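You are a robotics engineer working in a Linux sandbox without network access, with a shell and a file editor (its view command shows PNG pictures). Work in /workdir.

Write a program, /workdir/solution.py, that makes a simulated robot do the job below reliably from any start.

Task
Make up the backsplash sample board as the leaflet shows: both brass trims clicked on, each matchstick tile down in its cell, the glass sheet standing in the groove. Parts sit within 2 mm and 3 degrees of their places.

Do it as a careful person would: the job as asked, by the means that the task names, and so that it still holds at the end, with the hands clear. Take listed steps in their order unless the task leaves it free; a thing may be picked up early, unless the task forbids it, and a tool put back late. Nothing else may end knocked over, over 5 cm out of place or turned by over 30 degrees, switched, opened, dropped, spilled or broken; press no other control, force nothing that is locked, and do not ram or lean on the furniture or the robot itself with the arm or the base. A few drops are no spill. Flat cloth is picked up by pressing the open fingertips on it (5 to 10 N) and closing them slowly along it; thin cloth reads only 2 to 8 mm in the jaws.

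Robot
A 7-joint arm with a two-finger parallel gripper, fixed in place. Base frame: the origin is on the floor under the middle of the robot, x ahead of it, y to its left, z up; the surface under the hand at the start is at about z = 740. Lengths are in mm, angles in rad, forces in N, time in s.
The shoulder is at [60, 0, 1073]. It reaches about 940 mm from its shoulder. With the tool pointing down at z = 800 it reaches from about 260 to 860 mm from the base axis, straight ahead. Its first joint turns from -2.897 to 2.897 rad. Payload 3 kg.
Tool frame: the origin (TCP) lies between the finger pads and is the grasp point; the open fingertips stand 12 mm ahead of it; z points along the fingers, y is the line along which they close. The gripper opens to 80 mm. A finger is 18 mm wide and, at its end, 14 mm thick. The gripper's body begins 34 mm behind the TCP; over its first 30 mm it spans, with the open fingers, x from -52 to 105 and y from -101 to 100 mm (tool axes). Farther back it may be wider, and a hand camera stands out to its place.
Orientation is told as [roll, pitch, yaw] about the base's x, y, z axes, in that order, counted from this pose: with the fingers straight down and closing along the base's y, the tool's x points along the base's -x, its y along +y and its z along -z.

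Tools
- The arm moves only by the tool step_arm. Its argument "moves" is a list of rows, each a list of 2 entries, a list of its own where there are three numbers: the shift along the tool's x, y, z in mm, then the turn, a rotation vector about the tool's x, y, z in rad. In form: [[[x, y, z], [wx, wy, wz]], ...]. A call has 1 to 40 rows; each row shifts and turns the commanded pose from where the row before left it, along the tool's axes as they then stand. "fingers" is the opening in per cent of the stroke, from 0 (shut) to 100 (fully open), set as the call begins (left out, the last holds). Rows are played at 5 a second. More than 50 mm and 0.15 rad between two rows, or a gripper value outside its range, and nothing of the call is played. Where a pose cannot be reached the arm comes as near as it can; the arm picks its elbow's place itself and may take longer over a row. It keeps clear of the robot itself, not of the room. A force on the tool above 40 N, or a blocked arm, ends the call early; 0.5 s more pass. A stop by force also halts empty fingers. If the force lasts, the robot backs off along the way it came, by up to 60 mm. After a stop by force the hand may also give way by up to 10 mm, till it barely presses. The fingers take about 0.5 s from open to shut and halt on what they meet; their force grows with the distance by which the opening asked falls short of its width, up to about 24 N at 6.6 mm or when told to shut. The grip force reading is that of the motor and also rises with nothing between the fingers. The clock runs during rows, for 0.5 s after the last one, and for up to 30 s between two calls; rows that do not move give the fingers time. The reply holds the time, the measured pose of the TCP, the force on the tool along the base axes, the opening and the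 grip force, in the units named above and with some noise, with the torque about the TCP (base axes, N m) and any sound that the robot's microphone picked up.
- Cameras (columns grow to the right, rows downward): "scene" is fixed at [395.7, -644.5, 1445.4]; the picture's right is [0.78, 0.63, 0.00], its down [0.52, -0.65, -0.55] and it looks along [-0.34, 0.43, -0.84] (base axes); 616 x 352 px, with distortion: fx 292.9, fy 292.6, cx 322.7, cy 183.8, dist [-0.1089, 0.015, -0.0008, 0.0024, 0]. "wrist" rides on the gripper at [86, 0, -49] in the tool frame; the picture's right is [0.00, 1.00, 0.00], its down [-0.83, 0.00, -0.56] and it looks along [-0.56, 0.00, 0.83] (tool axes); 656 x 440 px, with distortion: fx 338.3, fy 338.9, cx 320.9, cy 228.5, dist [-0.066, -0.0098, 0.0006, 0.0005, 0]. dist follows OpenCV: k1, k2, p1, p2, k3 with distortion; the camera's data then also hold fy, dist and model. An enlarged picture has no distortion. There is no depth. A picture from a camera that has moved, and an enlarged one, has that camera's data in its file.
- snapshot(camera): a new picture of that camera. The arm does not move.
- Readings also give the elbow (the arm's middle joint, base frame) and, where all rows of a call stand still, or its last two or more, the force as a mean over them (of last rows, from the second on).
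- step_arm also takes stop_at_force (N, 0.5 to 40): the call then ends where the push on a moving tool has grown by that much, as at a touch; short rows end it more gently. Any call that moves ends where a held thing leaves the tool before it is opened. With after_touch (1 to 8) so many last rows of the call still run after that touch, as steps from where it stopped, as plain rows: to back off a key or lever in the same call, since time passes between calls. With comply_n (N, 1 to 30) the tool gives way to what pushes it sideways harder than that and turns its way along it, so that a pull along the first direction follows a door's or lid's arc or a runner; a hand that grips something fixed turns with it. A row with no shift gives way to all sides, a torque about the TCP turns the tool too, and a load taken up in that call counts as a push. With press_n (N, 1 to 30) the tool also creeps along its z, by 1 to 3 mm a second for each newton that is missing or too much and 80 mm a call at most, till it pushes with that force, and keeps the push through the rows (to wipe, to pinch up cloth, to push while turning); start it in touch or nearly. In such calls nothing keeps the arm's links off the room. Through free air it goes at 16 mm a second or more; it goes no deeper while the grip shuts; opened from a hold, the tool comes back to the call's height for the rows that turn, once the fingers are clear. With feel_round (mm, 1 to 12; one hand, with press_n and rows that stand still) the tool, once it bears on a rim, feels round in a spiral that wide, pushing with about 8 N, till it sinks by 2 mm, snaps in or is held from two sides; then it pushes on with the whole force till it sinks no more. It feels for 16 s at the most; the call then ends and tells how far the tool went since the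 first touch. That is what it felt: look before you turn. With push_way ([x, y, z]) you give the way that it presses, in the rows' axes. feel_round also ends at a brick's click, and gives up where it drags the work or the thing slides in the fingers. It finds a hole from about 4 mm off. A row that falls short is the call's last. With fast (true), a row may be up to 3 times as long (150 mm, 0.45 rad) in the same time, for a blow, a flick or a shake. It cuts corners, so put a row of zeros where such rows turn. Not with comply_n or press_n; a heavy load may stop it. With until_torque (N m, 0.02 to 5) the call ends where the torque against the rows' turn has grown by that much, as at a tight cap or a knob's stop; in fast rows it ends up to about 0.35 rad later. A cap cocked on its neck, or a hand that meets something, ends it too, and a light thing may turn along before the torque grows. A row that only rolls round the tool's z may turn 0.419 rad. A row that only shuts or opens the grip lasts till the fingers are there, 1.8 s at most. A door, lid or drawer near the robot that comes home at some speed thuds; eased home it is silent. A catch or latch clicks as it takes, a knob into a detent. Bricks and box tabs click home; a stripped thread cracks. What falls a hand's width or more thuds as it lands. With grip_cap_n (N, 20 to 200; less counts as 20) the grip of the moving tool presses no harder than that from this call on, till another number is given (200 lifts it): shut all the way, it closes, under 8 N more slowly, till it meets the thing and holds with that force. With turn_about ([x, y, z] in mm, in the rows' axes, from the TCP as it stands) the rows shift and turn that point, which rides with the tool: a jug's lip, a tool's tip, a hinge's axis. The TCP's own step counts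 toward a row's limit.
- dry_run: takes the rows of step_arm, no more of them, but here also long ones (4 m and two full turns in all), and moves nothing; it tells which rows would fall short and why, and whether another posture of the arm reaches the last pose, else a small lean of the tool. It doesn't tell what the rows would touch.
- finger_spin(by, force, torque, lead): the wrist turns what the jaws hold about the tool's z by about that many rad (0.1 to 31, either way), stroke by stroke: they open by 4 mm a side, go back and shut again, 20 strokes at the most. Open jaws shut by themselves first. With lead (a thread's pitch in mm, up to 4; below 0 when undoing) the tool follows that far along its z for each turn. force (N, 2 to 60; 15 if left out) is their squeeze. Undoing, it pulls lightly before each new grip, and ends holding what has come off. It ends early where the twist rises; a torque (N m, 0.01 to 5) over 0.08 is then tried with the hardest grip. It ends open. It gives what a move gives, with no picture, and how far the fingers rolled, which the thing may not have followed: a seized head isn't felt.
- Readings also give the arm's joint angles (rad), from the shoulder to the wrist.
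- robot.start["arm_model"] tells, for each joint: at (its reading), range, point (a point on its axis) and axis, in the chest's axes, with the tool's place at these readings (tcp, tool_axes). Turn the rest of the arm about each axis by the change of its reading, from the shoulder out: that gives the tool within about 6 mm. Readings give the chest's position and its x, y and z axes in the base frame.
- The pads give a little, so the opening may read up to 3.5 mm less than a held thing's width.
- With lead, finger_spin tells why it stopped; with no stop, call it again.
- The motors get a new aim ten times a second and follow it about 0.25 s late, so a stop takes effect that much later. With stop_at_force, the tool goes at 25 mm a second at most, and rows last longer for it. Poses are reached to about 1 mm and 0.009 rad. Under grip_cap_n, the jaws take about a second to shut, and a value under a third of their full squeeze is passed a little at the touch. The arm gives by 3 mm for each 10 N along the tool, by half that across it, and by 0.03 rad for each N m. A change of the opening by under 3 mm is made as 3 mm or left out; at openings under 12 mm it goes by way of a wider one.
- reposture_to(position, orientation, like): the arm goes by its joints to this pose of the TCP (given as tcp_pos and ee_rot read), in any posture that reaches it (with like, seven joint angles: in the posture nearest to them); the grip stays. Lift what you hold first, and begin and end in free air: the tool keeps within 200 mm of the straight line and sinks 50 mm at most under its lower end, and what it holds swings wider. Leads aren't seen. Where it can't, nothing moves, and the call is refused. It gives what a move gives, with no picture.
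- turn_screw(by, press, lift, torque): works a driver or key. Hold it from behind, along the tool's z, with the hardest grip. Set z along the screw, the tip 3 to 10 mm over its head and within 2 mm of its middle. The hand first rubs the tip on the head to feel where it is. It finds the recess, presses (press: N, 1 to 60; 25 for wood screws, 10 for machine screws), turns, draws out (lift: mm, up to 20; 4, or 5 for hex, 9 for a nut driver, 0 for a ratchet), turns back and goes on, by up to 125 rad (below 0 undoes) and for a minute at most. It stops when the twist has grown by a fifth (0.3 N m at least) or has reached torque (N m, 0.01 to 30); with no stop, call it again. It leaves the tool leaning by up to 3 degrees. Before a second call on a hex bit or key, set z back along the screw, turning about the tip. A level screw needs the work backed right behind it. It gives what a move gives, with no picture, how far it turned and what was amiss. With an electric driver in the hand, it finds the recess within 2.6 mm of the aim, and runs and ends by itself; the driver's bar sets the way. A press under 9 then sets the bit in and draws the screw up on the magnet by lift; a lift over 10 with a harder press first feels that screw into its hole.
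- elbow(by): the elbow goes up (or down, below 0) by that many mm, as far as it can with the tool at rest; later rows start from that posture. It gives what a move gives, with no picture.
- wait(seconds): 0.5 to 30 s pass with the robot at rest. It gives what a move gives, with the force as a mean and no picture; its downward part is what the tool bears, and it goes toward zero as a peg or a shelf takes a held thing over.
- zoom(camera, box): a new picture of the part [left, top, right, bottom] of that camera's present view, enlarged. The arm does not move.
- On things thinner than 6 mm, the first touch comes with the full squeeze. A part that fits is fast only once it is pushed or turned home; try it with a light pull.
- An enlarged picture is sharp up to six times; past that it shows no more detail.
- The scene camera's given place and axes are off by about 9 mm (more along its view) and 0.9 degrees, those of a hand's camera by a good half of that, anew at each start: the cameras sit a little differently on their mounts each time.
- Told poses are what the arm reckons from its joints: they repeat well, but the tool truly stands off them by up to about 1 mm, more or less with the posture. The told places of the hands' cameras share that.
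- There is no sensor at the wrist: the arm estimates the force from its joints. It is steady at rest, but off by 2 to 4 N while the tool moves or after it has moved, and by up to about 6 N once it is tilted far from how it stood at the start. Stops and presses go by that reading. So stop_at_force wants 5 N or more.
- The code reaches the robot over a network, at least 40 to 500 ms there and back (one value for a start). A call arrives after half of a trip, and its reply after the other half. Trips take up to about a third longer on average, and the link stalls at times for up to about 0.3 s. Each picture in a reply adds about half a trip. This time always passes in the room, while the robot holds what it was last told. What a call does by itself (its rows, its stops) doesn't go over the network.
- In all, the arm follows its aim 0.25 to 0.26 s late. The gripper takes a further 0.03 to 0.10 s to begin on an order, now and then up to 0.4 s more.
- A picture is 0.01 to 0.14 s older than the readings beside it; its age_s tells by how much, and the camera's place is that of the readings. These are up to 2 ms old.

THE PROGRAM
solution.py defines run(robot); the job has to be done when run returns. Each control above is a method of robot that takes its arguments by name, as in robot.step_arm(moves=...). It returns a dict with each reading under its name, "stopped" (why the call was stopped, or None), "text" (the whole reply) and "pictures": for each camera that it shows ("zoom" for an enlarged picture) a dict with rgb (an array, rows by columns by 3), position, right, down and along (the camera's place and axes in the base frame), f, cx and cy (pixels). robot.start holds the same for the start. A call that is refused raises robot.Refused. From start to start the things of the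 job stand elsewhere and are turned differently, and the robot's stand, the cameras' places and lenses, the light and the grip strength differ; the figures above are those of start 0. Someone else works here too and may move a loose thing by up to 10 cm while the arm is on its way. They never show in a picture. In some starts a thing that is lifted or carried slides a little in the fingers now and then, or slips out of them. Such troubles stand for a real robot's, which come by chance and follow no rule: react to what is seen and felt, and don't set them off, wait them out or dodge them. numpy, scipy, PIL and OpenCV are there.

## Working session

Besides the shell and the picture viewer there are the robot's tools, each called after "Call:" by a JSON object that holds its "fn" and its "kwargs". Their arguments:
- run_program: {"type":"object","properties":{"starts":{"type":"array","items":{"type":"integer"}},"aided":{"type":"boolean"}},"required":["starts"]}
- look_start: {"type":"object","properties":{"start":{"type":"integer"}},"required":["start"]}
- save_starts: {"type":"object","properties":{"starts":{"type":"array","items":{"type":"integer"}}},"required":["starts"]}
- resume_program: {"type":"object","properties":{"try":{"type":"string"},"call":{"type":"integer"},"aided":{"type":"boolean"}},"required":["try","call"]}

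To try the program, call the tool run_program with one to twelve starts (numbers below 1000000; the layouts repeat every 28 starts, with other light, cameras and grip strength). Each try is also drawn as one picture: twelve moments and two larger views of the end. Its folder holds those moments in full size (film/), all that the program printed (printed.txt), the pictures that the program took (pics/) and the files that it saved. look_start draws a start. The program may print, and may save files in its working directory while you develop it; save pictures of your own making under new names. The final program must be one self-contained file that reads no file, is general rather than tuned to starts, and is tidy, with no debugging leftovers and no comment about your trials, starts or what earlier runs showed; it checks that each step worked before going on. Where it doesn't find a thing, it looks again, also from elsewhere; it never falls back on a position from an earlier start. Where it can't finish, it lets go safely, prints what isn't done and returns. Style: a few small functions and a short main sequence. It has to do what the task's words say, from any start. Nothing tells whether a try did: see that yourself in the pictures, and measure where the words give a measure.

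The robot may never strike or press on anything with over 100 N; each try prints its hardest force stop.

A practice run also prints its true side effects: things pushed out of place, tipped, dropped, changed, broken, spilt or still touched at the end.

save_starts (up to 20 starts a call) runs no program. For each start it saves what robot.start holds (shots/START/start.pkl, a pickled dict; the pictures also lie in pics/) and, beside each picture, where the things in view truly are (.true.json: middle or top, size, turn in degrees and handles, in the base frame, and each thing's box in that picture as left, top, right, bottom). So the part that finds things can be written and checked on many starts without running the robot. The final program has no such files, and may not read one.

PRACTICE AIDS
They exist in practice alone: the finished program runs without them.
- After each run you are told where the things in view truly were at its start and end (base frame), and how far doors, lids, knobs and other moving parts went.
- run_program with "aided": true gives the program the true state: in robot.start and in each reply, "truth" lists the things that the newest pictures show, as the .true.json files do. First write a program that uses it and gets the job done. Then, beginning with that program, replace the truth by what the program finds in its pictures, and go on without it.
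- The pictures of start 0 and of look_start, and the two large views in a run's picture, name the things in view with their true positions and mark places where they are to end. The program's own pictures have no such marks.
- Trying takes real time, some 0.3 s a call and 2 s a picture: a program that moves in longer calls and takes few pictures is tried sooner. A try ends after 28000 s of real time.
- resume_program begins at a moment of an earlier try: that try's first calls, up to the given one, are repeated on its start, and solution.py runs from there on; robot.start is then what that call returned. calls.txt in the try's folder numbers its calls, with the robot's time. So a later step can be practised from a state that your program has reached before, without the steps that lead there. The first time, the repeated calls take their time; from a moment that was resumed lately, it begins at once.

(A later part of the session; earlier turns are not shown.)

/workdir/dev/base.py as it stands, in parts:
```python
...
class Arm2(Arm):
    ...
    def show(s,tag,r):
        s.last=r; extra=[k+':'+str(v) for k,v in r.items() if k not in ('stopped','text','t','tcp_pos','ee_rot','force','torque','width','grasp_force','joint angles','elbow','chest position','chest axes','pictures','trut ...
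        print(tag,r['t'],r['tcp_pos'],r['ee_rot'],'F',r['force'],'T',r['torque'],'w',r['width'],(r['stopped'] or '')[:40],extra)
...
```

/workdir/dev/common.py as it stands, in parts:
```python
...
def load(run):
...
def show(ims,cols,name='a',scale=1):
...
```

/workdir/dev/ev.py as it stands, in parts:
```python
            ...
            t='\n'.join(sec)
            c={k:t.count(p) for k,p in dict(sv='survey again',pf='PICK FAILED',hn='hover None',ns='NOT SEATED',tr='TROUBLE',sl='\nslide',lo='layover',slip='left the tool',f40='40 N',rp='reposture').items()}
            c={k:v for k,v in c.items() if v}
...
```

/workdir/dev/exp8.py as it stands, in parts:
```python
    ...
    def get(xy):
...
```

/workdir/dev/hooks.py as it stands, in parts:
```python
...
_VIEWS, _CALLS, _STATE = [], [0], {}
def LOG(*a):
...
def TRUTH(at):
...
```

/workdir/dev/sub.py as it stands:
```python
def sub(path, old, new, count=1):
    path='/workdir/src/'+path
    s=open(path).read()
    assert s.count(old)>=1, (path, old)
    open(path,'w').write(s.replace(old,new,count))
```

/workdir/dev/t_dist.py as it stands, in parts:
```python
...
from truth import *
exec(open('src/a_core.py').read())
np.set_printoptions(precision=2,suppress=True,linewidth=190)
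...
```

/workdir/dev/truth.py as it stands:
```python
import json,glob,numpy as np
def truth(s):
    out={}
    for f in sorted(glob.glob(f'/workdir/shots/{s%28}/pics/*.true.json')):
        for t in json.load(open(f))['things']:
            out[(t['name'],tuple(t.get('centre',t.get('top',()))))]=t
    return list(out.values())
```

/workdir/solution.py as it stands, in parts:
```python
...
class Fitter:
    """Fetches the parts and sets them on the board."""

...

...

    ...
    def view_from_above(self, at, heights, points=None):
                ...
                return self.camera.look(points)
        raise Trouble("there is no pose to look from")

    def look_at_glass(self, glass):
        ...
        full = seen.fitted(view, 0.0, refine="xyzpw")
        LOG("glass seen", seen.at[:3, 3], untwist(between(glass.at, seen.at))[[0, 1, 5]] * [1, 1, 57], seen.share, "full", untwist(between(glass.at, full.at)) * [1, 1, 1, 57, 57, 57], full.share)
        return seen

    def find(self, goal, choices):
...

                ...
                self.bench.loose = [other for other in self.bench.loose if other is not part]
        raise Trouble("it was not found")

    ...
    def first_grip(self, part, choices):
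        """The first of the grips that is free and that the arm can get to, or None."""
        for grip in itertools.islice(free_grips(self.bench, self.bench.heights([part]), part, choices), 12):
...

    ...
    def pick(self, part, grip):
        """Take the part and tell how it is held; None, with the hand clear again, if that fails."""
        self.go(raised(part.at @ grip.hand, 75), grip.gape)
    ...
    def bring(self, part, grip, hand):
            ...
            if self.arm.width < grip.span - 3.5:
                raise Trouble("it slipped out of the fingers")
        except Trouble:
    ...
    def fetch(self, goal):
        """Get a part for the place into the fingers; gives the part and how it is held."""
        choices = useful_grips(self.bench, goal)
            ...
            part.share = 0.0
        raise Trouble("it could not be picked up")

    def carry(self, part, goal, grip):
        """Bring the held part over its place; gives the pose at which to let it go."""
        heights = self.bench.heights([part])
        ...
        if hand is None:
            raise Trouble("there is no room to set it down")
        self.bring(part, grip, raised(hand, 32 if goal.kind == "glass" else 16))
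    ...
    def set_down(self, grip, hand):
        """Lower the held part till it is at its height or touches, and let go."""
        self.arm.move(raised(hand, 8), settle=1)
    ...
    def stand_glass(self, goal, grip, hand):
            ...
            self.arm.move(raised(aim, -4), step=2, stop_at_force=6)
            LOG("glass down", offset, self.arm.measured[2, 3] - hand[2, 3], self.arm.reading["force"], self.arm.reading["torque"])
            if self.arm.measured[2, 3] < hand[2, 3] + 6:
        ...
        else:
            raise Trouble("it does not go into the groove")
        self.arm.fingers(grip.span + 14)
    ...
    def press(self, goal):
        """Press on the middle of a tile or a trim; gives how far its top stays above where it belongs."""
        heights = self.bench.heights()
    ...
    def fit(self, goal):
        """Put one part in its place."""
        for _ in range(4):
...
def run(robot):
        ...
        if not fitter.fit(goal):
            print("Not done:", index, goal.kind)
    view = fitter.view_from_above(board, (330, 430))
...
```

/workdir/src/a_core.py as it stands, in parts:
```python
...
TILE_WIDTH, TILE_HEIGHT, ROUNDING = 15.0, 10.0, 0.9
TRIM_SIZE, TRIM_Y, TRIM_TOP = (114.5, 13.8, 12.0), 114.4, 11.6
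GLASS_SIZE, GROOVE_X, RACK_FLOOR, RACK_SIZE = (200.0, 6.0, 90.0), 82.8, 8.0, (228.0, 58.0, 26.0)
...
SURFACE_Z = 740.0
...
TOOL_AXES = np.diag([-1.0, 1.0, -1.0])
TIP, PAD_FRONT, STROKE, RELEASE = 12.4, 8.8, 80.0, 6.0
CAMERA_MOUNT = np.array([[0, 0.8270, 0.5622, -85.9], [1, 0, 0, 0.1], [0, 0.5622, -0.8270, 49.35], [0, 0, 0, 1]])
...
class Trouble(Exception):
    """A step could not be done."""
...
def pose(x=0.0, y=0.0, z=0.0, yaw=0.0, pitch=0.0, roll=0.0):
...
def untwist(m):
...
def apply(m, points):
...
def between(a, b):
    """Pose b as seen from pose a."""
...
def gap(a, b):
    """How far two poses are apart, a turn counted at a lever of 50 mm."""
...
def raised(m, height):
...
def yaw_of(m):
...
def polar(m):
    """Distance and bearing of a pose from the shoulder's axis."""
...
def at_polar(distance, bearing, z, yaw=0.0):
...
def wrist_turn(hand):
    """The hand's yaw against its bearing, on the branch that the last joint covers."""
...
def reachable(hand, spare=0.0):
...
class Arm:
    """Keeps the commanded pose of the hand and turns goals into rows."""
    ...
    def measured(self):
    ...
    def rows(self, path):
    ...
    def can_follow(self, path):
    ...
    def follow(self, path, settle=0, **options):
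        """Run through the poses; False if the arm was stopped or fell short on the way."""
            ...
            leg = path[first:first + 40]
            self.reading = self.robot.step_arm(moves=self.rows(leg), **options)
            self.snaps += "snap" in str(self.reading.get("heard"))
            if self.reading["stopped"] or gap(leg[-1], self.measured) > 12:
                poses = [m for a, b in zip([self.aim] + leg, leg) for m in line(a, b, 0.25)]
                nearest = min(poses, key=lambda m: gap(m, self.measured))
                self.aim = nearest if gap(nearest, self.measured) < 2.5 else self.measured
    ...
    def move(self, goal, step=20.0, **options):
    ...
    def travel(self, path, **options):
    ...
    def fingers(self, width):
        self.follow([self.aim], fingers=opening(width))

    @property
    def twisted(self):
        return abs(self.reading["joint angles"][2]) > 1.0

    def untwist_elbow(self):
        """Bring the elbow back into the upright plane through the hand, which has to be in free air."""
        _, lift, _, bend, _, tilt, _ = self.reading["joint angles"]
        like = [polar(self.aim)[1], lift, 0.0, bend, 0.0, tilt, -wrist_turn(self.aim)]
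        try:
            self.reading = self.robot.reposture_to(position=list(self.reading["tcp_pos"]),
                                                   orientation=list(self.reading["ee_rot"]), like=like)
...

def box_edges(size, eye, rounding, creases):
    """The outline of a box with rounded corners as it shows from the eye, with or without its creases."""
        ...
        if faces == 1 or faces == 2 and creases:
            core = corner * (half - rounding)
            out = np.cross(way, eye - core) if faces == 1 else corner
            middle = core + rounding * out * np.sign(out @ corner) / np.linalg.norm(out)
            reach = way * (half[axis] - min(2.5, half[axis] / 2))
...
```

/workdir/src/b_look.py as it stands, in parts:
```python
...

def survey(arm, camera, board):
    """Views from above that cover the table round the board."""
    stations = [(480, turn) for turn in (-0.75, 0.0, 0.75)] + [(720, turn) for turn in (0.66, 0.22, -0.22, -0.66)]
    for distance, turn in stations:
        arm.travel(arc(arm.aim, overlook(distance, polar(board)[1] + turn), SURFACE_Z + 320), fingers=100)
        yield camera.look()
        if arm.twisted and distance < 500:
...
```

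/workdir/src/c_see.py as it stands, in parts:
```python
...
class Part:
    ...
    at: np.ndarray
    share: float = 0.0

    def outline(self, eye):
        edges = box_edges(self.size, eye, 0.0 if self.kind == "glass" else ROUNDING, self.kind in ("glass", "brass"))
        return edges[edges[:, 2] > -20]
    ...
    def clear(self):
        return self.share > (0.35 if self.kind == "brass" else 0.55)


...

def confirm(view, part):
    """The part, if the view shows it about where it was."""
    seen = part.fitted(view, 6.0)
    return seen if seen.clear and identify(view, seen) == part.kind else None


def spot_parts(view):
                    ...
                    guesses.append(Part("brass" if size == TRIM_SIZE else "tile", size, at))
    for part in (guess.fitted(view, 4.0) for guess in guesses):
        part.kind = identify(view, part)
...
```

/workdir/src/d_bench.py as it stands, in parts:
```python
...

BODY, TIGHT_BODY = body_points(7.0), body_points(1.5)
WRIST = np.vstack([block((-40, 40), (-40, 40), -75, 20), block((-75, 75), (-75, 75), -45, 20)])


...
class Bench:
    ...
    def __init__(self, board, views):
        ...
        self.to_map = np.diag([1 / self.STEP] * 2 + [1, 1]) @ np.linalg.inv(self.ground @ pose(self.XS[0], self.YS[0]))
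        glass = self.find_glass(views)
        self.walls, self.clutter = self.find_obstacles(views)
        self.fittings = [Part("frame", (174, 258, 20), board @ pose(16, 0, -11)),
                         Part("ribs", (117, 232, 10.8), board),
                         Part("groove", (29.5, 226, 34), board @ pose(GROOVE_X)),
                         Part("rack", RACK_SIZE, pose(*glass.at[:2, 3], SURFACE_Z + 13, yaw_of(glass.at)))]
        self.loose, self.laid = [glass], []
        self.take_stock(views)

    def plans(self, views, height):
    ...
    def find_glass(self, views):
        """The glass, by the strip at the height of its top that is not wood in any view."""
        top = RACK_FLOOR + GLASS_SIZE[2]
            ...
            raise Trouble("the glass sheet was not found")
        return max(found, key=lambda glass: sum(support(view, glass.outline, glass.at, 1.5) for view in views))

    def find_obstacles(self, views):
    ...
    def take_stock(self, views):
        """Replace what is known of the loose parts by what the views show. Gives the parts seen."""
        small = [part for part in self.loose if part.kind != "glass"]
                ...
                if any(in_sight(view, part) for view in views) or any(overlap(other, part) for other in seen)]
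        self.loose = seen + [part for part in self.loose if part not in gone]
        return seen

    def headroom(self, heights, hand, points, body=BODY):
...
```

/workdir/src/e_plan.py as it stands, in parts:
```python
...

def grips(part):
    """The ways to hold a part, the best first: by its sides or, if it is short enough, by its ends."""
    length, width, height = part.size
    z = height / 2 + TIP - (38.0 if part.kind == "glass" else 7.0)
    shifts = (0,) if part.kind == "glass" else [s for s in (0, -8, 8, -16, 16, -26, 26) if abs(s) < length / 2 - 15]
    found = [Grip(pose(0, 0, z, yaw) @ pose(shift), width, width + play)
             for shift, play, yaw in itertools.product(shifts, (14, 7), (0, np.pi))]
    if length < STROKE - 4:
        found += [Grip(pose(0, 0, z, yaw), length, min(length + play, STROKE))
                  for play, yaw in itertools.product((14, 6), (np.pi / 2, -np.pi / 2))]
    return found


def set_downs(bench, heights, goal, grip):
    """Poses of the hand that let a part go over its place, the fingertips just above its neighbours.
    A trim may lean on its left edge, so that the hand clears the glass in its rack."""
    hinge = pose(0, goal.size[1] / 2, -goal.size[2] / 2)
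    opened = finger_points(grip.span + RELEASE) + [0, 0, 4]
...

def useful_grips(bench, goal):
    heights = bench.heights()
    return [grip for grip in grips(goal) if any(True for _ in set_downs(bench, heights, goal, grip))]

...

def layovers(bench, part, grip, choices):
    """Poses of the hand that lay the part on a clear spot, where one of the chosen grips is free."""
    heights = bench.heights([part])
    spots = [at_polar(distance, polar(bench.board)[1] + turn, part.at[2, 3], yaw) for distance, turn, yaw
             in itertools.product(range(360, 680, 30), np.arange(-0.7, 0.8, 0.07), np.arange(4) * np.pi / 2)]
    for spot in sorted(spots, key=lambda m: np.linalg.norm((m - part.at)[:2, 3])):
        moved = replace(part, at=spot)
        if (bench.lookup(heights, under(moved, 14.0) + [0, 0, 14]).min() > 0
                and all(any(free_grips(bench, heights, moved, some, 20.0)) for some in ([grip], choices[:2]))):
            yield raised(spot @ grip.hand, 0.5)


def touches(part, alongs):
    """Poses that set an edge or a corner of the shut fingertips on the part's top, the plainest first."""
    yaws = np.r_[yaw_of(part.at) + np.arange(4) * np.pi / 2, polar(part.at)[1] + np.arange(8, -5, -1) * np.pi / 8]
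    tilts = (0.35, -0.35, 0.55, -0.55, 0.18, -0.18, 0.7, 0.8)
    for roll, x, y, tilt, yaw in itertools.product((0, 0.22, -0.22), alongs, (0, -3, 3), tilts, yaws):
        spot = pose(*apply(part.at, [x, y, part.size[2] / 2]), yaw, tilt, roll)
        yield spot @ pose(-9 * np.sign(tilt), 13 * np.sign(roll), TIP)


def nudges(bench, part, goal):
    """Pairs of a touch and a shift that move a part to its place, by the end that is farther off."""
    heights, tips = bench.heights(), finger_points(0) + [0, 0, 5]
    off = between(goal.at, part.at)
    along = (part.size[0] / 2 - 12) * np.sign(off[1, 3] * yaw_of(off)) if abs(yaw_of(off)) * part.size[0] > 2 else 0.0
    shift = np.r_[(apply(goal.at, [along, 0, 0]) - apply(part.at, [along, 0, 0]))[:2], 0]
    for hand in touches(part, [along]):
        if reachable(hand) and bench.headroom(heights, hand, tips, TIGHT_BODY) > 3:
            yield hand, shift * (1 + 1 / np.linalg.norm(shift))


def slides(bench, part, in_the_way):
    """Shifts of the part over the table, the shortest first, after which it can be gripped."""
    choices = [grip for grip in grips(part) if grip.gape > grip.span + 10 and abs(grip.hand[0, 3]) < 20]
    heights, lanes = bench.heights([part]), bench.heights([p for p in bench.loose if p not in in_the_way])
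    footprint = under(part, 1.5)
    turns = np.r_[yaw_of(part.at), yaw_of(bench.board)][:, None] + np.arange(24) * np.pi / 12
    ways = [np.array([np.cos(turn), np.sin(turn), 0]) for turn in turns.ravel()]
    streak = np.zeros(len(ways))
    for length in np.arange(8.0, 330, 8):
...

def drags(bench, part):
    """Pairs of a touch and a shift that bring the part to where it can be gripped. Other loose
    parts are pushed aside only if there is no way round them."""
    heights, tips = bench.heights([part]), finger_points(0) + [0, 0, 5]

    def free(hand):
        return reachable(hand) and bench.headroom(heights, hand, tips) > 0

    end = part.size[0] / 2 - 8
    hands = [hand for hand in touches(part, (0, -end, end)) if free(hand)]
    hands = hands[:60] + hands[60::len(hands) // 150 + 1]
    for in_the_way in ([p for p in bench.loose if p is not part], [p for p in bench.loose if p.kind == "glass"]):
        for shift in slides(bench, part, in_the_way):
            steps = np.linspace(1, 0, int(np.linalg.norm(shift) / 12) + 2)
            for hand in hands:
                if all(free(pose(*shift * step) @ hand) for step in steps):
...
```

View /workdir/v/a.png

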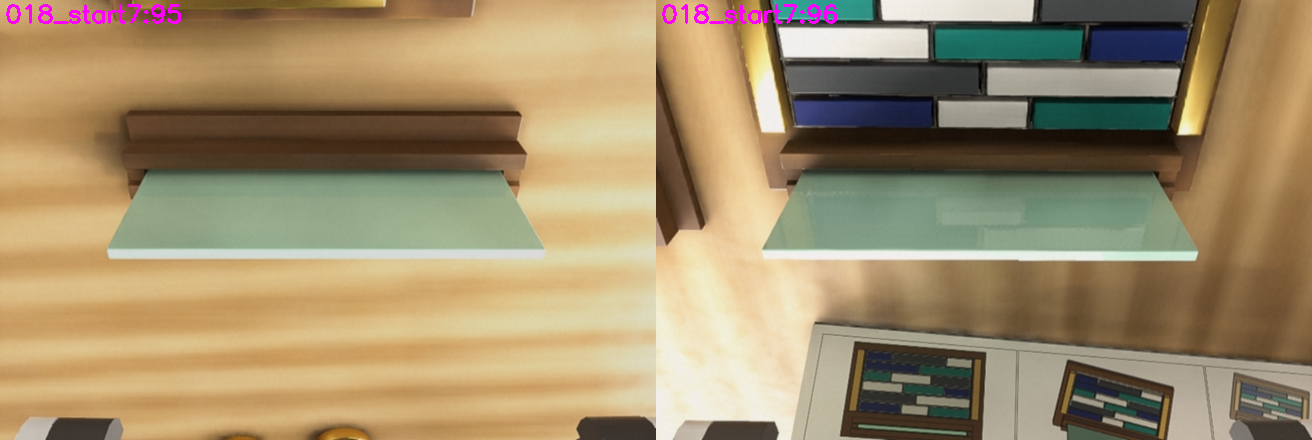

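```bash
cd /workdir; cat > dev/t_glass2.py <<'E'
exec(open('/workdir/dev/common.py').read())
data=[]
for s in range(12):
    views,board=load(f'018_start{s}'); G=places(board); v=views[-2]
    T=[p.fitted(v,3.0) for p in G[2:18]]
    off=np.median([between(p.at,t.at)[:2,3] for p,t in zip(G[2:18],T) if t.share>.7],axis=0)
    data.append((v,G[-1],off))
for rounding,size in ((0,GLASS_SIZE),(0.9,GLASS_SIZE),(0.5,GLASS_SIZE),(0,(199.2,6,90)),(0.9,(199.6,6,90))):
    def outline(eye):
        e=box_edges(size,eye,rounding,True); return e[e[:,2]>-20]
    R=[]
    for v,g,off in data:
        at,sh=max((align(v,outline,g.at@pose(z=-45,roll=l)@pose(z=45),100,refine='xyzrpw',windows=(3,2,1.2,.7)) for l in (0,-.06,.06)),key=lambda f:f[1])
        m=between(g.at,at); R.append(np.r_[apply(m,[0,0,45])-[*off,45],untwist(m)[3]*57,sh])
    R=np.array(R); print(rounding,size,'median',np.median(R,axis=0),'min share',R[:,4].min(),'\n  y',R[:,1],'\n  z',R[:,2])
E
python dev/t_glass2.py; cat dev/t_bench.py dev/t_plan.py
```

```text
0 (200.0, 6.0, 90.0) median [-0.88 -0.41 -1.05 -0.02  1.  ] min share 0.9655172413793104 
  y [-0.68 -0.11 -5.05 -0.54  5.44  1.26 -0.66 -0.46 -0.95 -0.35 -0.15 -0.31] 
  z [-1.08 -0.13 -1.09 -1.63 -0.74 -1.04 -1.06 -0.79 -1.54 -0.84 -0.7  -1.32]
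0.9 (200.0, 6.0, 90.0) median [-0.93  0.05 -0.28  0.1   1.  ] min share 0.9827586206896551 
  y [-0.2   0.37 -4.57 -0.07  5.8   1.68 -0.1   0.04 -0.41  0.05  0.17  0.17] 
  z [-0.27  0.59 -0.3  -0.86  0.02 -0.29 -0.34  0.01 -0.69 -0.13  0.03 -0.56]
0.5 (200.0, 6.0, 90.0) median [-0.92 -0.17 -0.64  0.04  1.  ] min share 0.9827586206896551 
  y [-0.4   0.14 -4.77 -0.28  5.64  1.49 -0.29 -0.19 -0.67 -0.15  0.04 -0.02] 
  z [-0.65  0.23 -0.64 -1.21 -0.33 -0.65 -0.67 -0.36 -1.1  -0.48 -0.28 -0.9 ]
0 (199.2, 6, 90) median [-0.88  0.2  -0.24 -0.02  1.  ] min share 0.9655172413793104 
  y [-0.08  0.48 -4.43  0.07  6.05  1.9  -0.05  0.14 -0.31  0.27  0.47  0.29] 
  z [-0.27  0.64 -0.26 -0.81  0.11 -0.22 -0.29  0.03 -0.69 -0.07  0.16 -0.46]
0.9 (199.6, 6, 90) median [-0.92  0.34  0.13  0.14  1.  ] min share 0.9827586206896551 
  y [ 0.1   0.66 -4.26  0.24  6.07  2.    0.2   0.34 -0.11  0.35  0.48  0.45] 
  z [ 0.13  0.97  0.13 -0.44  0.45  0.12  0.05  0.41 -0.3   0.26  0.46 -0.15]
exec(open('/workdir/dev/common.py').read())
from collections import Counter
ims=[]
for run in sys.argv[1:] or '010_start0 010_start4 010_start11 010_start19'.split():
    views,board=load(run); views=views.survey()
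    t=time.time(); b=Bench(board,views); t1=time.time(); H=b.heights(); gl=[p for p in b.loose if p.kind=="glass"][0]
    want=Counter((c,l-4) for c,m,l in cells()); want[('brass',TRIM_SIZE[0])]=2
    have=Counter((p.kind,p.size[0]) for p in b.loose)
    print(run,'%.1f %.2f'%(t1-t,time.time()-t1),'glass',gl.at[:3,3],'%.1f %.2f'%(np.degrees(yaw_of(gl.at)),gl.share),'missing',dict(want-have),'extra',dict(have-want))
    im=np.dstack([np.clip(H*8+40,0,255),np.clip(H*2.5+12,0,255),np.clip(H,0,255)])[::-1,::-1]
    ims.append(im)
show(ims,2 if len(ims)<5 else 4,scale=.7 if len(ims)<5 else .5)
exec(open('/workdir/dev/common.py').read())
for run in sys.argv[1:]:
    views,board=load(run); b=Bench(board,views.survey()); out=[]
    for k,goal in enumerate(places(board)):
        t=time.time(); ch=useful_grips(b,goal)
        c=[p for p in b.loose if p.like(goal)]
        if not c or not ch: out.append(f'{k}:MISSING {len(ch)}'); continue
        aw=lambda p:[not any(free_grips(b,b.heights([p]),p,s)) for s in (ch,grips(p))]
        p=min(c,key=aw)
        if aw(p)[1]:
            d=next(drags(b,p),None)
            out.append(f'{k}:{p.kind}{p.size[0]:.0f} r{polar(p.at)[0]:.0f} '+('NONE' if d is None else f'd{np.linalg.norm(d[1]):.0f} t{np.arccos(d[0][2,2]):.2f}'))
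        elif aw(p)[0]:
            h=next(layovers(b,p,next(free_grips(b,b.heights([p]),p,grips(p))),ch),None); out.append(f'{k}:lay '+('NONE' if h is None else ''))
        b.loose.remove(p); b.laid.append(goal)
    print(run,'; '.join(out))
```

```bash
cd /workdir; cp -r src dev/src_ctx4; python - <<'E'
exec(open('dev/sub.py').read())
# ---- core
sub('a_core.py','''            self.reading = self.robot.step_arm(moves=self.rows(leg), **options)
''','''            try:
                self.reading = self.robot.step_arm(moves=self.rows(leg), **options)
            except self.robot.Refused as refusal:
                raise Trouble(f"a move was refused: {refusal}") from refusal
''')
sub('a_core.py','def box_edges(size, eye, rounding, creases):','def box_edges(size, eye, creases):')
sub('a_core.py','core = corner * (half - rounding)','core = corner * (half - ROUNDING)')
sub('a_core.py','middle = core + rounding * out','middle = core + ROUNDING * out')
sub('a_core.py','TIP, PAD_FRONT, STROKE, RELEASE = 12.4, 8.8, 80.0, 6.0','TIP, PAD_FRONT, PAD_GIVE, STROKE, RELEASE = 12.4, 8.8, 0.9, 80.0, 6.0')
sub('a_core.py','TRIM_SIZE, TRIM_Y, TRIM_TOP = (114.5, 13.8, 12.0), 114.4, 11.6','TRIM_SIZE, TRIM_Y, TRIM_TOP, TRIM_SLOT = (114.5, 13.8, 12.0), 114.4, 11.6, 4.5')
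sub('b_look.py','''def survey(arm, camera, board):
    """Views from above that cover the table round the board."""
''','''def survey(arm, camera, board, attempt=0):
    """Views from above that cover the table round the board; each attempt takes them from other places."""
    nearer, aside = ((0, 0.0), (70, 0.2), (-30, -0.2), (130, 0.0))[attempt % 4]
''')
sub('b_look.py','''        arm.travel(arc(arm.aim, overlook(distance, polar(board)[1] + turn), SURFACE_Z + 320), fingers=100)
''','''        hand = overlook(distance - nearer, polar(board)[1] + turn + aside)
        arm.travel(arc(arm.aim, hand, SURFACE_Z + 320), fingers=100)
''')
# ---- seeing
sub('c_see.py','''    share: float = 0.0

''','''    share: float = 0.0
    upset: bool = False

''')
sub('c_see.py','''box_edges(self.size, eye, 0.0 if self.kind == "glass" else ROUNDING, self.kind in ("glass", "brass"))''','''box_edges(self.size, eye, creases=self.kind in ("glass", "brass"))''')
sub('c_see.py','''        return self.share > (0.35 if self.kind == "brass" else 0.55)
''','''        return self.share > {"brass": 0.35, "glass": 0.75}.get(self.kind, 0.55)

    @property
    def on_table(self):
        return self.at[2, 3] < SURFACE_Z + 12
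''')
sub('c_see.py','''def confirm(view, part):
    """The part, if the view shows it about where it was."""
    seen = part.fitted(view, 6.0)
    return seen if seen.clear and identify(view, seen) == part.kind else None
''','''def locate(view, part, reach):
    """A tile or a trim fitted to the view, whether it lies flat or on its side."""
    flat = part.fitted(view, reach)
    if flat.share < 0.8:
        length, width, height = part.size
        tipped = Part(part.kind, (length, height, width), raised(part.at, (width - height) / 2)).fitted(view, reach)
        if tipped.share > max(0.8, flat.share + 0.15):
            return replace(flat, at=raised(tipped.at, (height - width) / 2), share=tipped.share)
    return flat


def confirm(view, part):
    """The part, if the view shows it about where it was."""
    seen = locate(view, part, 6.0)
    return seen if seen.clear and (not part.on_table or identify(view, seen) == part.kind) else None


def shows_slot(view, trim):
    """Whether a trim's top has the sharp steps of the slot that belongs underneath."""
    xs, ys = np.linspace(-46, 46, 47), TRIM_SLOT * np.array([-3, -2, -1, 0, 1, 2, 3]) / 3
    colours = np.log(view.plan(raised(trim.at, trim.size[2] / 2), xs, ys) + 8)
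    steps = np.linalg.norm(np.diff(colours, 3, axis=1)[:, [0, -1]], axis=2)
    return np.mean(steps.min(1) > 0.3) > 0.5


def see_glass(view, glass):
    """The glass fitted to the view, whether it stands upright or leans."""
    half = GLASS_SIZE[2] / 2
    starts = [glass.at @ pose(z=-half, roll=lean) @ pose(z=half) for lean in (0, -0.06, 0.06)]
    fits = [replace(glass, at=at).fitted(view, 0.0, refine="xyzrpw", windows=(3, 2, 1.2, 0.7))
            for at in starts + [glass.fitted(view, 6.0).at]]
    return max(fits, key=lambda fit: fit.share)
''')
sub('c_see.py','for part in (guess.fitted(view, 4.0) for guess in guesses):','for part in (locate(view, guess, 4.0) for guess in guesses):')
# ---- bench
sub('d_bench.py','''        glass = self.find_glass(views)
        self.walls, self.clutter = self.find_obstacles(views)
''','''        self.walls, self.clutter = self.find_obstacles(views)
''')
sub('d_bench.py','''                         Part("groove", (29.5, 226, 34), board @ pose(GROOVE_X)),
                         Part("rack", RACK_SIZE, pose(*glass.at[:2, 3], SURFACE_Z + 13, yaw_of(glass.at)))]
        self.loose, self.laid = [glass], []
        self.take_stock(views)
''','''                         Part("groove", (29.5, 226, 34), board @ pose(GROOVE_X))]
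        self.loose, self.laid = [], []
        self.find_glass(views)
        self.take_stock(views)
''')
sub('d_bench.py','''        """The glass, by the strip at the height of its top that is not wood in any view."""''','''        """Note the glass and its rack, by the strip at the height of its top that is not wood in any view."""''')
sub('d_bench.py','''        return max(found, key=lambda glass: sum(support(view, glass.outline, glass.at, 1.5) for view in views))
''','''        glass = max(found, key=lambda fit: sum(support(view, fit.outline, fit.at, 1.5) for view in views))
        self.fittings.append(Part("rack", RACK_SIZE, pose(*glass.at[:2, 3], SURFACE_Z + 13, yaw_of(glass.at))))
        self.loose.append(glass)
''')
sub('d_bench.py','''        """Replace what is known of the loose parts by what the views show. Gives the parts seen."""''','''        """Replace what is known of the loose tiles and trims by what the views show."""''')
sub('d_bench.py','''        self.loose = seen + [part for part in self.loose if part not in gone]
        return seen
''','''        self.loose = seen + [part for part in self.loose if part not in gone]
''')
# ---- planning
s=open('src/e_plan.py').read()
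a=s.index('def grips(part):'); b=s.index('def set_downs')
s=s[:a]+'''def grips(part):
    """The ways to hold a part, the best first: by its sides or, if it is short enough, by its ends."""
    length, width, height = part.size
    if part.kind == "glass":
        return [Grip(pose(0, 0, height / 2 + TIP - 38, yaw), width, width + 24) for yaw in (0, np.pi)]
    shifts = [shift for shift in (0, -8, 8, -16, 16, -26, 26) if abs(shift) < length / 2 - 15]
    found = []
    for depth in (7,) if part.on_table else (7, 4):
        z = height / 2 + TIP - depth
        found += [Grip(pose(0, 0, z, yaw) @ pose(shift), width, width + play)
                  for shift, play, yaw in itertools.product(shifts, (14, 7), (0, np.pi))]
        found += [Grip(pose(0, 0, z, yaw), length, min(length + play, STROKE))
                  for play, yaw in itertools.product((14, 6), (np.pi / 2, -np.pi / 2)) if length < STROKE - 4]
    return found


'''+s[b:]
s=s.replace('''def useful_grips(bench, goal):
    heights = bench.heights()
''','''def useful_grips(bench, goal):
    heights = bench.heights([part for part in bench.loose if part.like(goal)])
''')
a=s.index('def layovers'); b=s.index('def slides(')
s=s[:a]+'''def layovers(bench, part, grip, choices):
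    """Poses of the hand that lay the part on a clear spot, where one of the chosen grips is free."""
    heights, room = bench.heights([part]), 35.0 if part.upset else 14.0
    spots = [at_polar(distance, polar(bench.board)[1] + turn, SURFACE_Z + part.size[2] / 2, yaw) for distance, turn, yaw
             in itertools.product(range(300, 680, 25), np.arange(-0.9, 0.91, 0.06), np.arange(4) * np.pi / 2)]
    for spot in sorted(spots, key=lambda m: np.linalg.norm((m - part.at)[:2, 3])):
        moved = replace(part, at=spot)
        if (bench.lookup(heights, under(moved, room) + [0, 0, room]).min() > 0
                and all(any(free_grips(bench, heights, moved, some, 20.0)) for some in ([grip], choices[:2]))):
            yield raised(spot @ grip.hand, 0.5)


def tipping_touches(part, width):
    """Ways to set the shut fingertips, leaning outward, on the left edge of a part that lies this wide."""
    top = part.size[1] + part.size[2] / 2 - width
    hand = pose(0, width / 2 - 5.5, top + 1.1, np.pi / 2, 0.2) @ pose(9, 0, TIP)
    return [Grip(hand @ pose(yaw=turn), 0, 0) for turn in (0, np.pi)]


def rolls(part, width):
    """Pairs of a touch and a track that roll a part to its left, onto its next face."""
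    track = np.array([[1, -2.1], [4, -2.4], [7, -2.4], [10, -3.2], [13, -4.8], [15, -7], [20, -7]])
    return [(part.at @ touch.hand, track @ part.at[:3, 1:3].T) for touch in tipping_touches(part, width)]


def touches(part, alongs, acrosses=(0, -3, 3), tilts=(0.35, -0.35, 0.55, -0.55, 0.18, -0.18, 0.7, 0.8)):
    """Poses that set an edge or a corner of the shut fingertips on the part's top, the plainest first."""
    yaws = np.r_[yaw_of(part.at) + np.arange(4) * np.pi / 2, polar(part.at)[1] + np.arange(8, -5, -1) * np.pi / 8]
    for roll, x, y, tilt, yaw in itertools.product((0, 0.22, -0.22), alongs, acrosses, tilts, yaws):
        spot = pose(*apply(part.at, [x, y, part.size[2] / 2]), yaw, tilt, roll)
        yield spot @ pose(-9 * np.sign(tilt), 13 * np.sign(roll), TIP)


def can_touch(bench, heights, hand, body=TIGHT_BODY):
    return reachable(hand) and bench.headroom(heights, hand, SHUT_FINGERS, body) > 2


def nudges(bench, part, goal):
    """Pairs of a touch and a track that move a part to its place, by the end that is farther off,
    and then feel round for its cell."""
    heights, off = bench.heights(), between(goal.at, part.at)
    along = (part.size[0] / 2 - 12) * np.sign(off[1, 3] * yaw_of(off)) if abs(yaw_of(off)) * part.size[0] > 2 else 0.0
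    shift = np.r_[(apply(goal.at, [along, 0, 0]) - apply(part.at, [along, 0, 0]))[:2], 0]
    cross = np.array([[0, 0], [0, 3], [0, -3], [0, 0], [3, 0], [-3, 0], [0, 0]]) @ goal.at[:3, :2].T
    for hand in touches(part, [along]):
        if can_touch(bench, heights, hand):
            yield hand, np.vstack([[0, 0, 0], shift + cross]) - [0, 0, RUB]


'''+s[b:]
a=s.index('def drags(')
s=s[:a]+'''def drags(bench, part):
    """Pairs of a touch and a track that bring the part toward where it can be gripped. Other loose
    parts are pushed aside only if there is no way round them."""
    heights, end = bench.heights([part]), part.size[0] / 2 - 8
    others = [other for other in bench.loose if other is not part]
    for in_the_way, body in itertools.product((others, [p for p in others if p.kind == "glass"]), (BODY, TIGHT_BODY)):
        hands = [hand for hand in touches(part, (0, -end, end)) if can_touch(bench, heights, hand, body)]
        hands = hands[:60] + hands[60::len(hands) // 150 + 1]
        for shift in slides(bench, part, in_the_way) if hands else ():
            length = np.linalg.norm(shift)
            steps = np.linspace(1, 0, int(length / 12) + 2)
            for hand in hands:
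                if all(can_touch(bench, heights, pose(*shift * step) @ hand, body) for step in steps):
                    yield hand, np.array([[0, 0, 0], shift * min(1.0, 120 / length)]) - [0, 0, RUB]
'''
open('src/e_plan.py','w').write(s)
sub('a_core.py','TIP, PAD_FRONT, PAD_GIVE, STROKE, RELEASE = 12.4, 8.8, 0.9, 80.0, 6.0','TIP, PAD_FRONT, PAD_GIVE, STROKE = 12.4, 8.8, 0.9, 80.0\nRELEASE, RUB = 6.0, 1.2  # how far the fingers open to let go, and how far they press in to slide a part')
sub('d_bench.py','''BODY, TIGHT_BODY = body_points(7.0), body_points(1.5)
''','''BODY, TIGHT_BODY = body_points(7.0), body_points(1.5)
SHUT_FINGERS = finger_points(0) + [0, 0, 6]
''')
E
cat > src/f_act.py <<'E'


# ---------------------------------------------------------------- the handwork

class Fitter:
    """Fetches the parts and sets them on the board."""

    def __init__(self, arm, camera, bench):
        self.arm, self.camera, self.bench, self.surveys = arm, camera, bench, 0

    def path_to(self, hand, width):
        return self.bench.route(self.arm.aim, hand, finger_points(max(width, self.arm.width)))

    def go(self, hand, width):
        self.arm.travel(self.path_to(hand, width), fingers=opening(width))

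    def ease_posture(self):
        if self.arm.twisted:
            self.go(at_polar(450, polar(self.bench.board)[1], SURFACE_Z + 280), self.arm.width)
            self.arm.untwist_elbow()

    def look_at(self, part, margin):
        return self.camera.look(corners(part.at, np.add(part.size, margin)))

    def rise_over(self, at, heights):
        """Bring the camera over a place, to the first of the heights that has room for the hand."""
        distance, bearing = polar(at)
        yaws = (np.pi, 0.0, np.pi / 2, -np.pi / 2) if distance > 600 else (0.0, np.pi, np.pi / 2, -np.pi / 2)
        tops = self.bench.heights()
        for slant, height, yaw in itertools.product((0, 0.2, 0.35), heights, yaws):
            hand = overlook(np.clip(distance - slant * height, 300, 780), bearing, yaw, height)
            if self.bench.headroom(tops, hand, finger_points(STROKE)) > 15:
                path = self.path_to(hand, STROKE)
                if self.arm.can_follow(path):
                    return self.arm.travel(path, fingers=100)
        raise Trouble("there is no pose to look from")

    def look_at_glass(self, glass):
        """A view of the glass from the side that faces the board's middle."""
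        side = min((glass.at @ pose(yaw=turn) for turn in (np.pi / 2, -np.pi / 2)),
                   key=lambda m: between(m, self.bench.board)[0, 3])
        self.go(facing(raised(side, 25), 270), STROKE)
        return self.look_at(glass, 50)

    def search(self, goal):
        """Look over the whole table again."""
        LOG("survey again")
        self.surveys += 1
        views = list(survey(self.arm, self.camera, self.bench.board, self.surveys))
        if goal.kind == "glass":
            self.bench.find_glass(views)
        else:
            self.bench.take_stock(views)

    def find(self, goal, choices):
        """A loose part for the place. One that lies astray on the board comes first, then one that
        can be gripped as it lies."""
        def awkward(part):
            heights = self.bench.heights([part])
            return [part.on_table] + [not any(free_grips(self.bench, heights, part, some))
                                      for some in (choices, grips(part))]

        for _ in range(5):
            part = min((part for part in self.bench.loose if part.like(goal)), key=awkward, default=None)
            if part is None:
                self.search(goal)
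            elif part.kind == "glass":
                seen = see_glass(self.look_at_glass(part), part)
                LOG("glass seen", seen.at[:3, 3], untwist(between(part.at, seen.at)) * [1, 1, 1, 57, 57, 57], seen.share)
                if seen.clear:
                    part.at = pose(*seen.at[:2, 3], part.at[2, 3], yaw_of(seen.at))
                    return part
                self.bench.loose.remove(part)
            elif part.clear:
                return part
            else:
                self.rise_over(part.at, (280, 350, 430))
                self.bench.take_stock([self.camera.look()])
                self.bench.loose = [other for other in self.bench.loose if other is not part]
        raise Trouble("it was not found")

    def stroke(self, plans):
        """Set the shut fingertips on a part and move them along a track, by the first of the plans
        that the arm can follow. Gives the track's end, or None if there is no such plan."""
        refused = []
        for hand, track in plans:
            if len(refused) == 40:
                break
            if any(hand is other for other in refused):
                continue
            approach = self.path_to(raised(hand, 30), 0)
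            if not self.arm.can_follow(approach + [raised(hand, -3), pose(*track[-1]) @ hand]):
                refused.append(hand)
                continue
            LOG("slide", hand[:3, 3], polar(hand)[0], "by", track[-1], "turn", wrist_turn(hand), "tilt", np.arccos(hand[2, 2]), "refused", len(refused))
            self.arm.travel(approach, fingers=0)
            self.arm.move(raised(hand, 12))
            touched = not self.arm.move(raised(hand, -4), step=1.5, stop_at_force=5)
            LOG("touched", touched, self.arm.aim[2, 3] - hand[2, 3])
            if touched and self.arm.aim[2, 3] < hand[2, 3] + 6:
                poses = [self.arm.aim] + [pose(*shift) @ self.arm.aim for shift in track]
                step = 5 if len(track) == 2 else 3.5
                self.arm.follow([m for a, b in zip(poses, poses[1:]) for m in line(a, b, step)], stop_at_force=18)
                LOG("slid", self.arm.reading["force"], self.arm.reading["stopped"])
            self.arm.rise(50)
            return track[-1]
        LOG("NO STROKE", len(refused))
        return None

    def first_grip(self, part, choices):
        """The first of the grips that is free and that the arm can get to, or None."""
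        for grip in itertools.islice(free_grips(self.bench, self.bench.heights([part]), part, choices), 12):
            hand = part.at @ grip.hand
            if self.arm.can_follow(self.path_to(raised(hand, 75), grip.gape) + [raised(hand, -2)]):
                LOG("grip", part.at[:2, 3], polar(part.at)[0], grip.hand[:2, 3], grip.span, grip.gape, "turn", wrist_turn(hand), "q", self.arm.reading["joint angles"])
                return grip
        return None

    def checked_grip(self, part, grip):
        """The grip as the fingers feel it and the camera shows it; None if the part is not properly in it."""
        span = self.arm.width + PAD_GIVE
        if grip.span == part.size[1] and abs(span - part.size[2]) < 0.8:
            part.upset = True
            return replace(grip, span=part.size[2])
        if abs(span - grip.span) > 2.0:
            return None
        if part.kind == "glass" or not part.on_table:
            return grip
        view = self.look_at(replace(part, at=self.arm.measured @ np.linalg.inv(grip.hand)), (30, 30, 10))
        held = replace(part, at=view.hand @ np.linalg.inv(grip.hand))
        seen = held.fitted(view, 0.0, refine="xy", windows=(2.5, 1.2, 0.7))
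        shifted = max(support(view, seen.outline, pose(*view.hand[:3, 0] * shift) @ seen.at) for shift in (-3, 3))
        LOG("in hand", between(view.hand, seen.at)[:3, 3], (between(view.hand, seen.at) - between(view.hand, held.at))[:2, 3], seen.share, shifted, TRUTH(view.hand))
        return replace(grip, hand=between(seen.at, view.hand)) if seen.share > max(0.55, shifted + 0.08) else None

    def pick(self, part, grip):
        """Take the part and tell how it is held; None, with the hand clear again, if that fails."""
        self.go(raised(part.at @ grip.hand, 75), grip.gape)
        if part.kind != "glass":
            view = self.look_at(part, (40, 40, 0))
            seen = confirm(view, part)
            LOG("hover", seen and (untwist(between(part.at, seen.at))[[0, 1, 5]] * [1, 1, 57], round(seen.share, 2)), TRUTH(part.at))
            if seen is None:
                return None
            part.at, part.upset = seen.at, part.kind == "brass" and shows_slot(view, seen)
        hand = part.at @ grip.hand
        self.arm.move(raised(hand, 42 if part.kind == "glass" else 16))
        if self.arm.move(hand, step=3, settle=1, stop_at_force=7):
            self.arm.fingers(0)
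            LOG("gripped", grip.span, self.arm.width, self.arm.reading["grasp_force"], self.arm.measured[2, 3] - hand[2, 3], "UPSET" * int(part.upset))
            held = self.checked_grip(part, grip)
            if held:
                return held
            self.arm.fingers(grip.gape)
        LOG("PICK FAILED", self.arm.reading["stopped"])
        self.arm.rise(60)
        return None

    def bring(self, part, grip, hand):
        """Carry the held part to a pose of the hand. If it slips out, it will be looked for under the hand."""
        load = under(replace(part, at=np.linalg.inv(grip.hand)), 6.0)
        self.bench.loose.remove(part)
        try:
            self.arm.travel(self.bench.route(self.arm.aim, hand, np.vstack([load, finger_points(grip.span)])))
            if self.arm.width < grip.span - 3.5:
                raise Trouble("it slipped out of the fingers")
        except Trouble:
            fallen = pose(*self.arm.aim[:2, 3], part.at[2, 3], yaw_of(self.arm.aim @ np.linalg.inv(grip.hand)))
            self.bench.loose.append(replace(part, at=fallen, share=0.0))
            raise

    def set_down(self, grip, hand):
        """Lower the held part till it is at its height or touches, and let go."""
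        self.arm.move(raised(hand, 8), settle=1)
        self.arm.move(hand, step=2, settle=1, stop_at_force=6)
        LOG("down", self.arm.measured[:3, 3] - hand[:3, 3], hand[2, 3], self.arm.reading["force"], bool(self.arm.reading["stopped"]))
        self.arm.fingers(grip.span + RELEASE)
        self.arm.rise(30)

    def lay_over(self, part, grip, choices):
        """Lay the held part down where it can be taken in a better way, and roll it over if it is upset."""
        choices = tipping_touches(part, grip.span) if part.upset else choices
        hand = next(layovers(self.bench, part, grip, choices), part.at @ grip.hand)
        LOG("layover", hand[:2, 3], "UPSET" * int(part.upset))
        self.bring(part, grip, raised(hand, 16))
        self.set_down(grip, hand)
        part.at = raised(hand, -0.5) @ np.linalg.inv(grip.hand)
        self.bench.loose.append(part)
        if part.upset:
            heights = self.bench.heights([part])
            self.stroke(plan for plan in rolls(part, grip.span) if can_touch(self.bench, heights, plan[0]))

    def fetch(self, goal):
        """Get a part for the place into the fingers; gives the part and how it is held."""
        choices = useful_grips(self.bench, goal)
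        for _ in range(14):
            self.ease_posture()
            part = self.find(goal, choices)
            useful = self.first_grip(part, choices)
            grip = useful or self.first_grip(part, grips(part))
            held = grip and self.pick(part, grip)
            if held and useful and not part.upset:
                return part, held
            if held:
                self.lay_over(part, held, choices)
            elif grip is None:
                shift = self.stroke(drags(self.bench, part)) if part.on_table else None
                if shift is None:
                    self.bench.loose.remove(part)
                else:
                    part.at = pose(*shift[:2]) @ part.at
            part.share = 0.0
        raise Trouble("it could not be picked up")

    def carry(self, part, goal, grip):
        """Bring the held part over its place; gives the pose at which to let it go."""
        hand = max(set_downs(self.bench, self.bench.heights([part]), goal, grip), default=None,
                   key=lambda m: (round(m[2, 2], 3), -abs(wrist_turn(m) - wrist_turn(self.arm.aim))))
        if hand is None:
            raise Trouble("there is no room to set it down")
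        self.bring(part, grip, raised(hand, 32 if goal.kind == "glass" else 16))
        return hand

    def press(self, goal):
        """Press on the middle of a tile or a trim; gives how far its top stays above where it belongs."""
        heights, hands = self.bench.heights(), touches(goal, [0], [0], (0, 0.18, -0.18, 0.35, -0.35, 0.55, -0.55))
        hand = min((hand for hand in hands if can_touch(self.bench, heights, hand)), default=None,
                   key=lambda m: (-round(m[2, 2], 3), abs(wrist_turn(m) - wrist_turn(self.arm.aim))))
        if hand is None:
            raise Trouble("there is no room to press it home")
        self.go(raised(hand, 28), 0)
        self.arm.move(raised(hand, 14))
        self.arm.move(raised(hand, -9), step=2, stop_at_force=26 if goal.kind == "brass" else 8)
        height = self.arm.measured[2, 3] - hand[2, 3]
        LOG("pressed", height, self.arm.reading["force"], self.arm.snaps, "tilt", np.arccos(min(1, hand[2, 2])))
        self.arm.rise(70)
        return height

    def seat(self, goal):
        """Press a tile or a trim home, nudging it where it is caught. One that will not go home is
        loose again."""
        snaps = self.arm.snaps
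        for tries_left in (3, 2, 1, 0):
            height = self.press(goal)
            seen = goal.fitted(self.look_at(goal, (40, 40, 0)), 0.0, windows=(2.0, 1.2, 0.7))
            LOG("laid", untwist(between(goal.at, seen.at))[[0, 1, 5]] * [1, 1, 57], seen.share, TRUTH(goal.at))
            if self.arm.snaps > snaps if goal.kind == "brass" else abs(height) < 1.2 and seen.clear:
                return
            self.rise_over(goal.at, (190, 240, 300))
            seen = locate(self.look_at(goal, (70, 70, 0)), replace(goal, at=raised(goal.at, max(height, 0.0))), 6.0)
            off = gap(raised(seen.at, goal.at[2, 3] - seen.at[2, 3]), goal.at)
            LOG("NOT SEATED", untwist(between(goal.at, seen.at))[[0, 1, 5]] * [1, 1, 57], seen.share, TRUTH(goal.at))
            if seen.clear and off < 1.0 and abs(height) < 2.0:
                return
            if not (seen.clear and tries_left):
                break
            self.stroke(nudges(self.bench, seen, goal))
        self.bench.loose.append(seen)
        raise Trouble("it does not go home")

    def lower_glass(self, goal, hand):
        """Lower the glass into the groove, feeling along it if an end is caught; True once it is in."""
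        for offset in [(0, 0), (2.5, 0), (-2.5, 0), (0, 2), (0, -2), (5, 0), (-5, 0), (8, 0), (-8, 0)]:
            aim = pose(*goal.at[:3, :2] @ offset) @ hand
            self.arm.move(raised(aim, 32), settle=1)
            self.arm.move(raised(aim, -4), step=2, stop_at_force=6)
            LOG("glass down", offset, self.arm.measured[2, 3] - hand[2, 3], self.arm.reading["force"], self.arm.reading["torque"])
            if self.arm.measured[2, 3] < hand[2, 3] + 10:
                return True
            self.arm.rise(hand[2, 3] + 32 - self.arm.aim[2, 3])
        return False

    def glass_error(self, goal):
        """How far the middle of the glass's top is from its place, in the glass's axes, with the
        tiles in the same view as the reference."""
        view = self.look_at_glass(goal)
        seen = see_glass(view, goal)
        if not seen.clear:
            raise Trouble("it does not show in the groove")
        tiles = [(tile, tile.fitted(view, 3.0)) for tile in self.bench.laid if tile.kind != "brass"]
        drifts = [between(tile.at, fit.at)[:3, 3] for tile, fit in tiles if fit.share > 0.7]
        top = np.array([0, 0, GLASS_SIZE[2] / 2])
        return apply(between(goal.at, seen.at), top) - top - np.median(drifts or [np.zeros(3)], axis=0)

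    def stand_glass(self, goal, grip):
        """Let go of the glass in the groove, and set it again till it stands upright in the middle."""
        self.bench.laid.append(goal)
        for _ in range(4):
            self.arm.rise(-1.5)
            hand = raised(self.arm.aim, 2.0)
            self.arm.fingers(grip.gape)
            self.arm.rise(70)
            along, across, up = self.glass_error(goal)
            LOG("glass error", along, across, up)
            if abs(along) < 1.0 and abs(across) < 2.2 and abs(up) < 2.5:
                return
            self.go(raised(hand, 60), grip.gape)
            if self.arm.move(hand, step=5, settle=1, stop_at_force=7):
                self.arm.fingers(0)
                hand = pose(*-along * goal.at[:3, 0]) @ hand
                self.arm.rise(3.0)
                self.arm.move(raised(hand, 3.0), settle=1, stop_at_force=6)
                self.arm.move(raised(self.arm.aim, -16), step=2, stop_at_force=6)
        self.arm.fingers(grip.gape)
        self.arm.rise(70)

    def fit(self, goal):
        """Put one part in its place."""
        part, grip = self.fetch(goal)
        hand = self.carry(part, goal, grip)
        if goal.kind != "glass":
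            self.set_down(grip, hand)
            self.seat(goal)
            self.bench.laid.append(goal)
        elif self.lower_glass(goal, hand):
            self.stand_glass(goal, grip)
        else:
            self.bench.loose.append(part)
            self.bring(part, grip, raised(part.at @ grip.hand, 32))
            self.bench.loose.append(part)
            raise Trouble("it does not go into the groove")

    def make_up(self, goals):
        """Put the parts in their places one after the other, with a few tries for each."""
        for goal in goals:
            LOG("=====", goals.index(goal), goal.kind, goal.size[0], "call", _CALLS[0])
            for _ in range(4):
                try:
                    if goal not in self.bench.laid:
                        self.fit(goal)
                except Trouble as trouble:
                    LOG("TROUBLE", trouble, self.arm.reading["text"][:900].replace("\n", " | "))
                    print(f"{goal.kind} part: {trouble}")
                    self.arm.let_go()

    def amiss(self, goals):
        """The parts that were not laid, or that a last look does not show in their places."""
        self.rise_over(self.bench.board, (330, 430))
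        view = self.camera.look(corners(self.bench.board, (330, 330, 0)))
        seen = [see_glass(view, goal) if goal.kind == "glass" else goal.fitted(view, 3.0) for goal in goals]
        for goal, fit in zip(goals, seen):
            LOG("final", goal.kind, untwist(between(goal.at, fit.at))[[0, 1, 5]] * [1, 1, 57], fit.share)
        return [goal for goal, fit in zip(goals, seen)
                if goal not in self.bench.laid or not fit.clear or gap(fit.at, goal.at) > 3.5]


def run(robot):
    arm = Arm(robot)
    camera = Camera(arm)
    try:
        board = calibrate(arm, camera)
        LOG("SURVEY")
        fitter = Fitter(arm, camera, Bench(board, list(survey(arm, camera, board))))
        LOG("board", board[:2, 3], np.degrees(yaw_of(board)), len(fitter.bench.loose))
        goals = places(board)
        fitter.make_up(goals)
        amiss = [f"part {goals.index(goal) + 1} ({goal.kind})" for goal in fitter.amiss(goals)]
        print("Not done: " + ", ".join(amiss) if amiss else "The board is made up.")
    except Trouble as trouble:
        arm.let_go()
        print(f"Not done: the board is not known to be made up, for {trouble}.")
E
python - <<'E'
exec(open('/workdir/dev/sub.py').read())
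sub('a_core.py','''        self.follow([self.aim], fingers=opening(width))
''','''        self.follow([self.aim], fingers=opening(width))

    def rise(self, height):
        self.move(raised(self.aim, height))

    def let_go(self):
        """Set down whatever is held, open the fingers and get clear."""
        if self.reading["grasp_force"] > 8 and self.width > 2:
            self.move(raised(self.aim, SURFACE_Z + TIP - self.aim[2, 3]), step=4, stop_at_force=6)
            self.fingers(self.width + RELEASE)
        self.rise(max(20.0, SURFACE_Z + 150 - self.aim[2, 3]))
''')
sub('../dev/t_plan.py',"np.linalg.norm(d[1])","np.linalg.norm(d[1][-1])")
E
dev/build.sh; (python dev/t_bench.py 018_start{0..5} & python dev/t_bench.py 018_start{6..11}; wait) 2>&1 | grep -v Warn;  nproc
```

```text
018_start6 7.0 0.02 glass [ 558.24 -258.8   793.  ] 6.7 0.00 missing {} extra {('glass', 200.0): 1}
018_start7 9.0 0.02 glass [ 562.71 -214.21  793.  ] -1.0 0.93 missing {} extra {('glass', 200.0): 1}
018_start8 9.4 0.02 glass [ 621.89 -173.75  793.  ] -5.9 0.00 missing {} extra {('glass', 200.0): 1}
018_start9 7.4 0.02 glass [ 640.21 -243.68  793.  ] 5.1 0.00 missing {} extra {('glass', 200.0): 1}
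018_start10 9.1 0.02 glass [ 661.12 -210.78  793.  ] 1.8 0.87 missing {} extra {('glass', 200.0): 1}
018_start11 6.7 0.02 glass [682.53 348.25 793.  ] 43.2 1.00 missing {} extra {('glass', 200.0): 1}
018_start0 10.9 0.01 glass [ 623.69 -190.39  793.  ] 0.4 0.97 missing {} extra {('glass', 200.0): 1}
018_start1 8.4 0.02 glass [ 345.81 -540.58  793.  ] -44.0 1.00 missing {} extra {('glass', 200.0): 1}
018_start2 7.6 0.01 glass [ 567.17 -193.1   793.  ] -5.0 0.00 missing {} extra {('glass', 200.0): 1}
018_start3 8.5 0.02 glass [ 625.73 -234.    793.  ] -0.3 0.76 missing {} extra {('glass', 200.0): 1}
018_start4 7.7 0.01 glass [ 566.43 -180.94  793.  ] -1.3 0.86 missing {} extra {('glass', 200.0): 1}
018_start5 6.9 0.01 glass [ 623.3  -234.35  793.  ] -0.1 0.00 missing {} extra {('glass', 200.0): 1}
2
```

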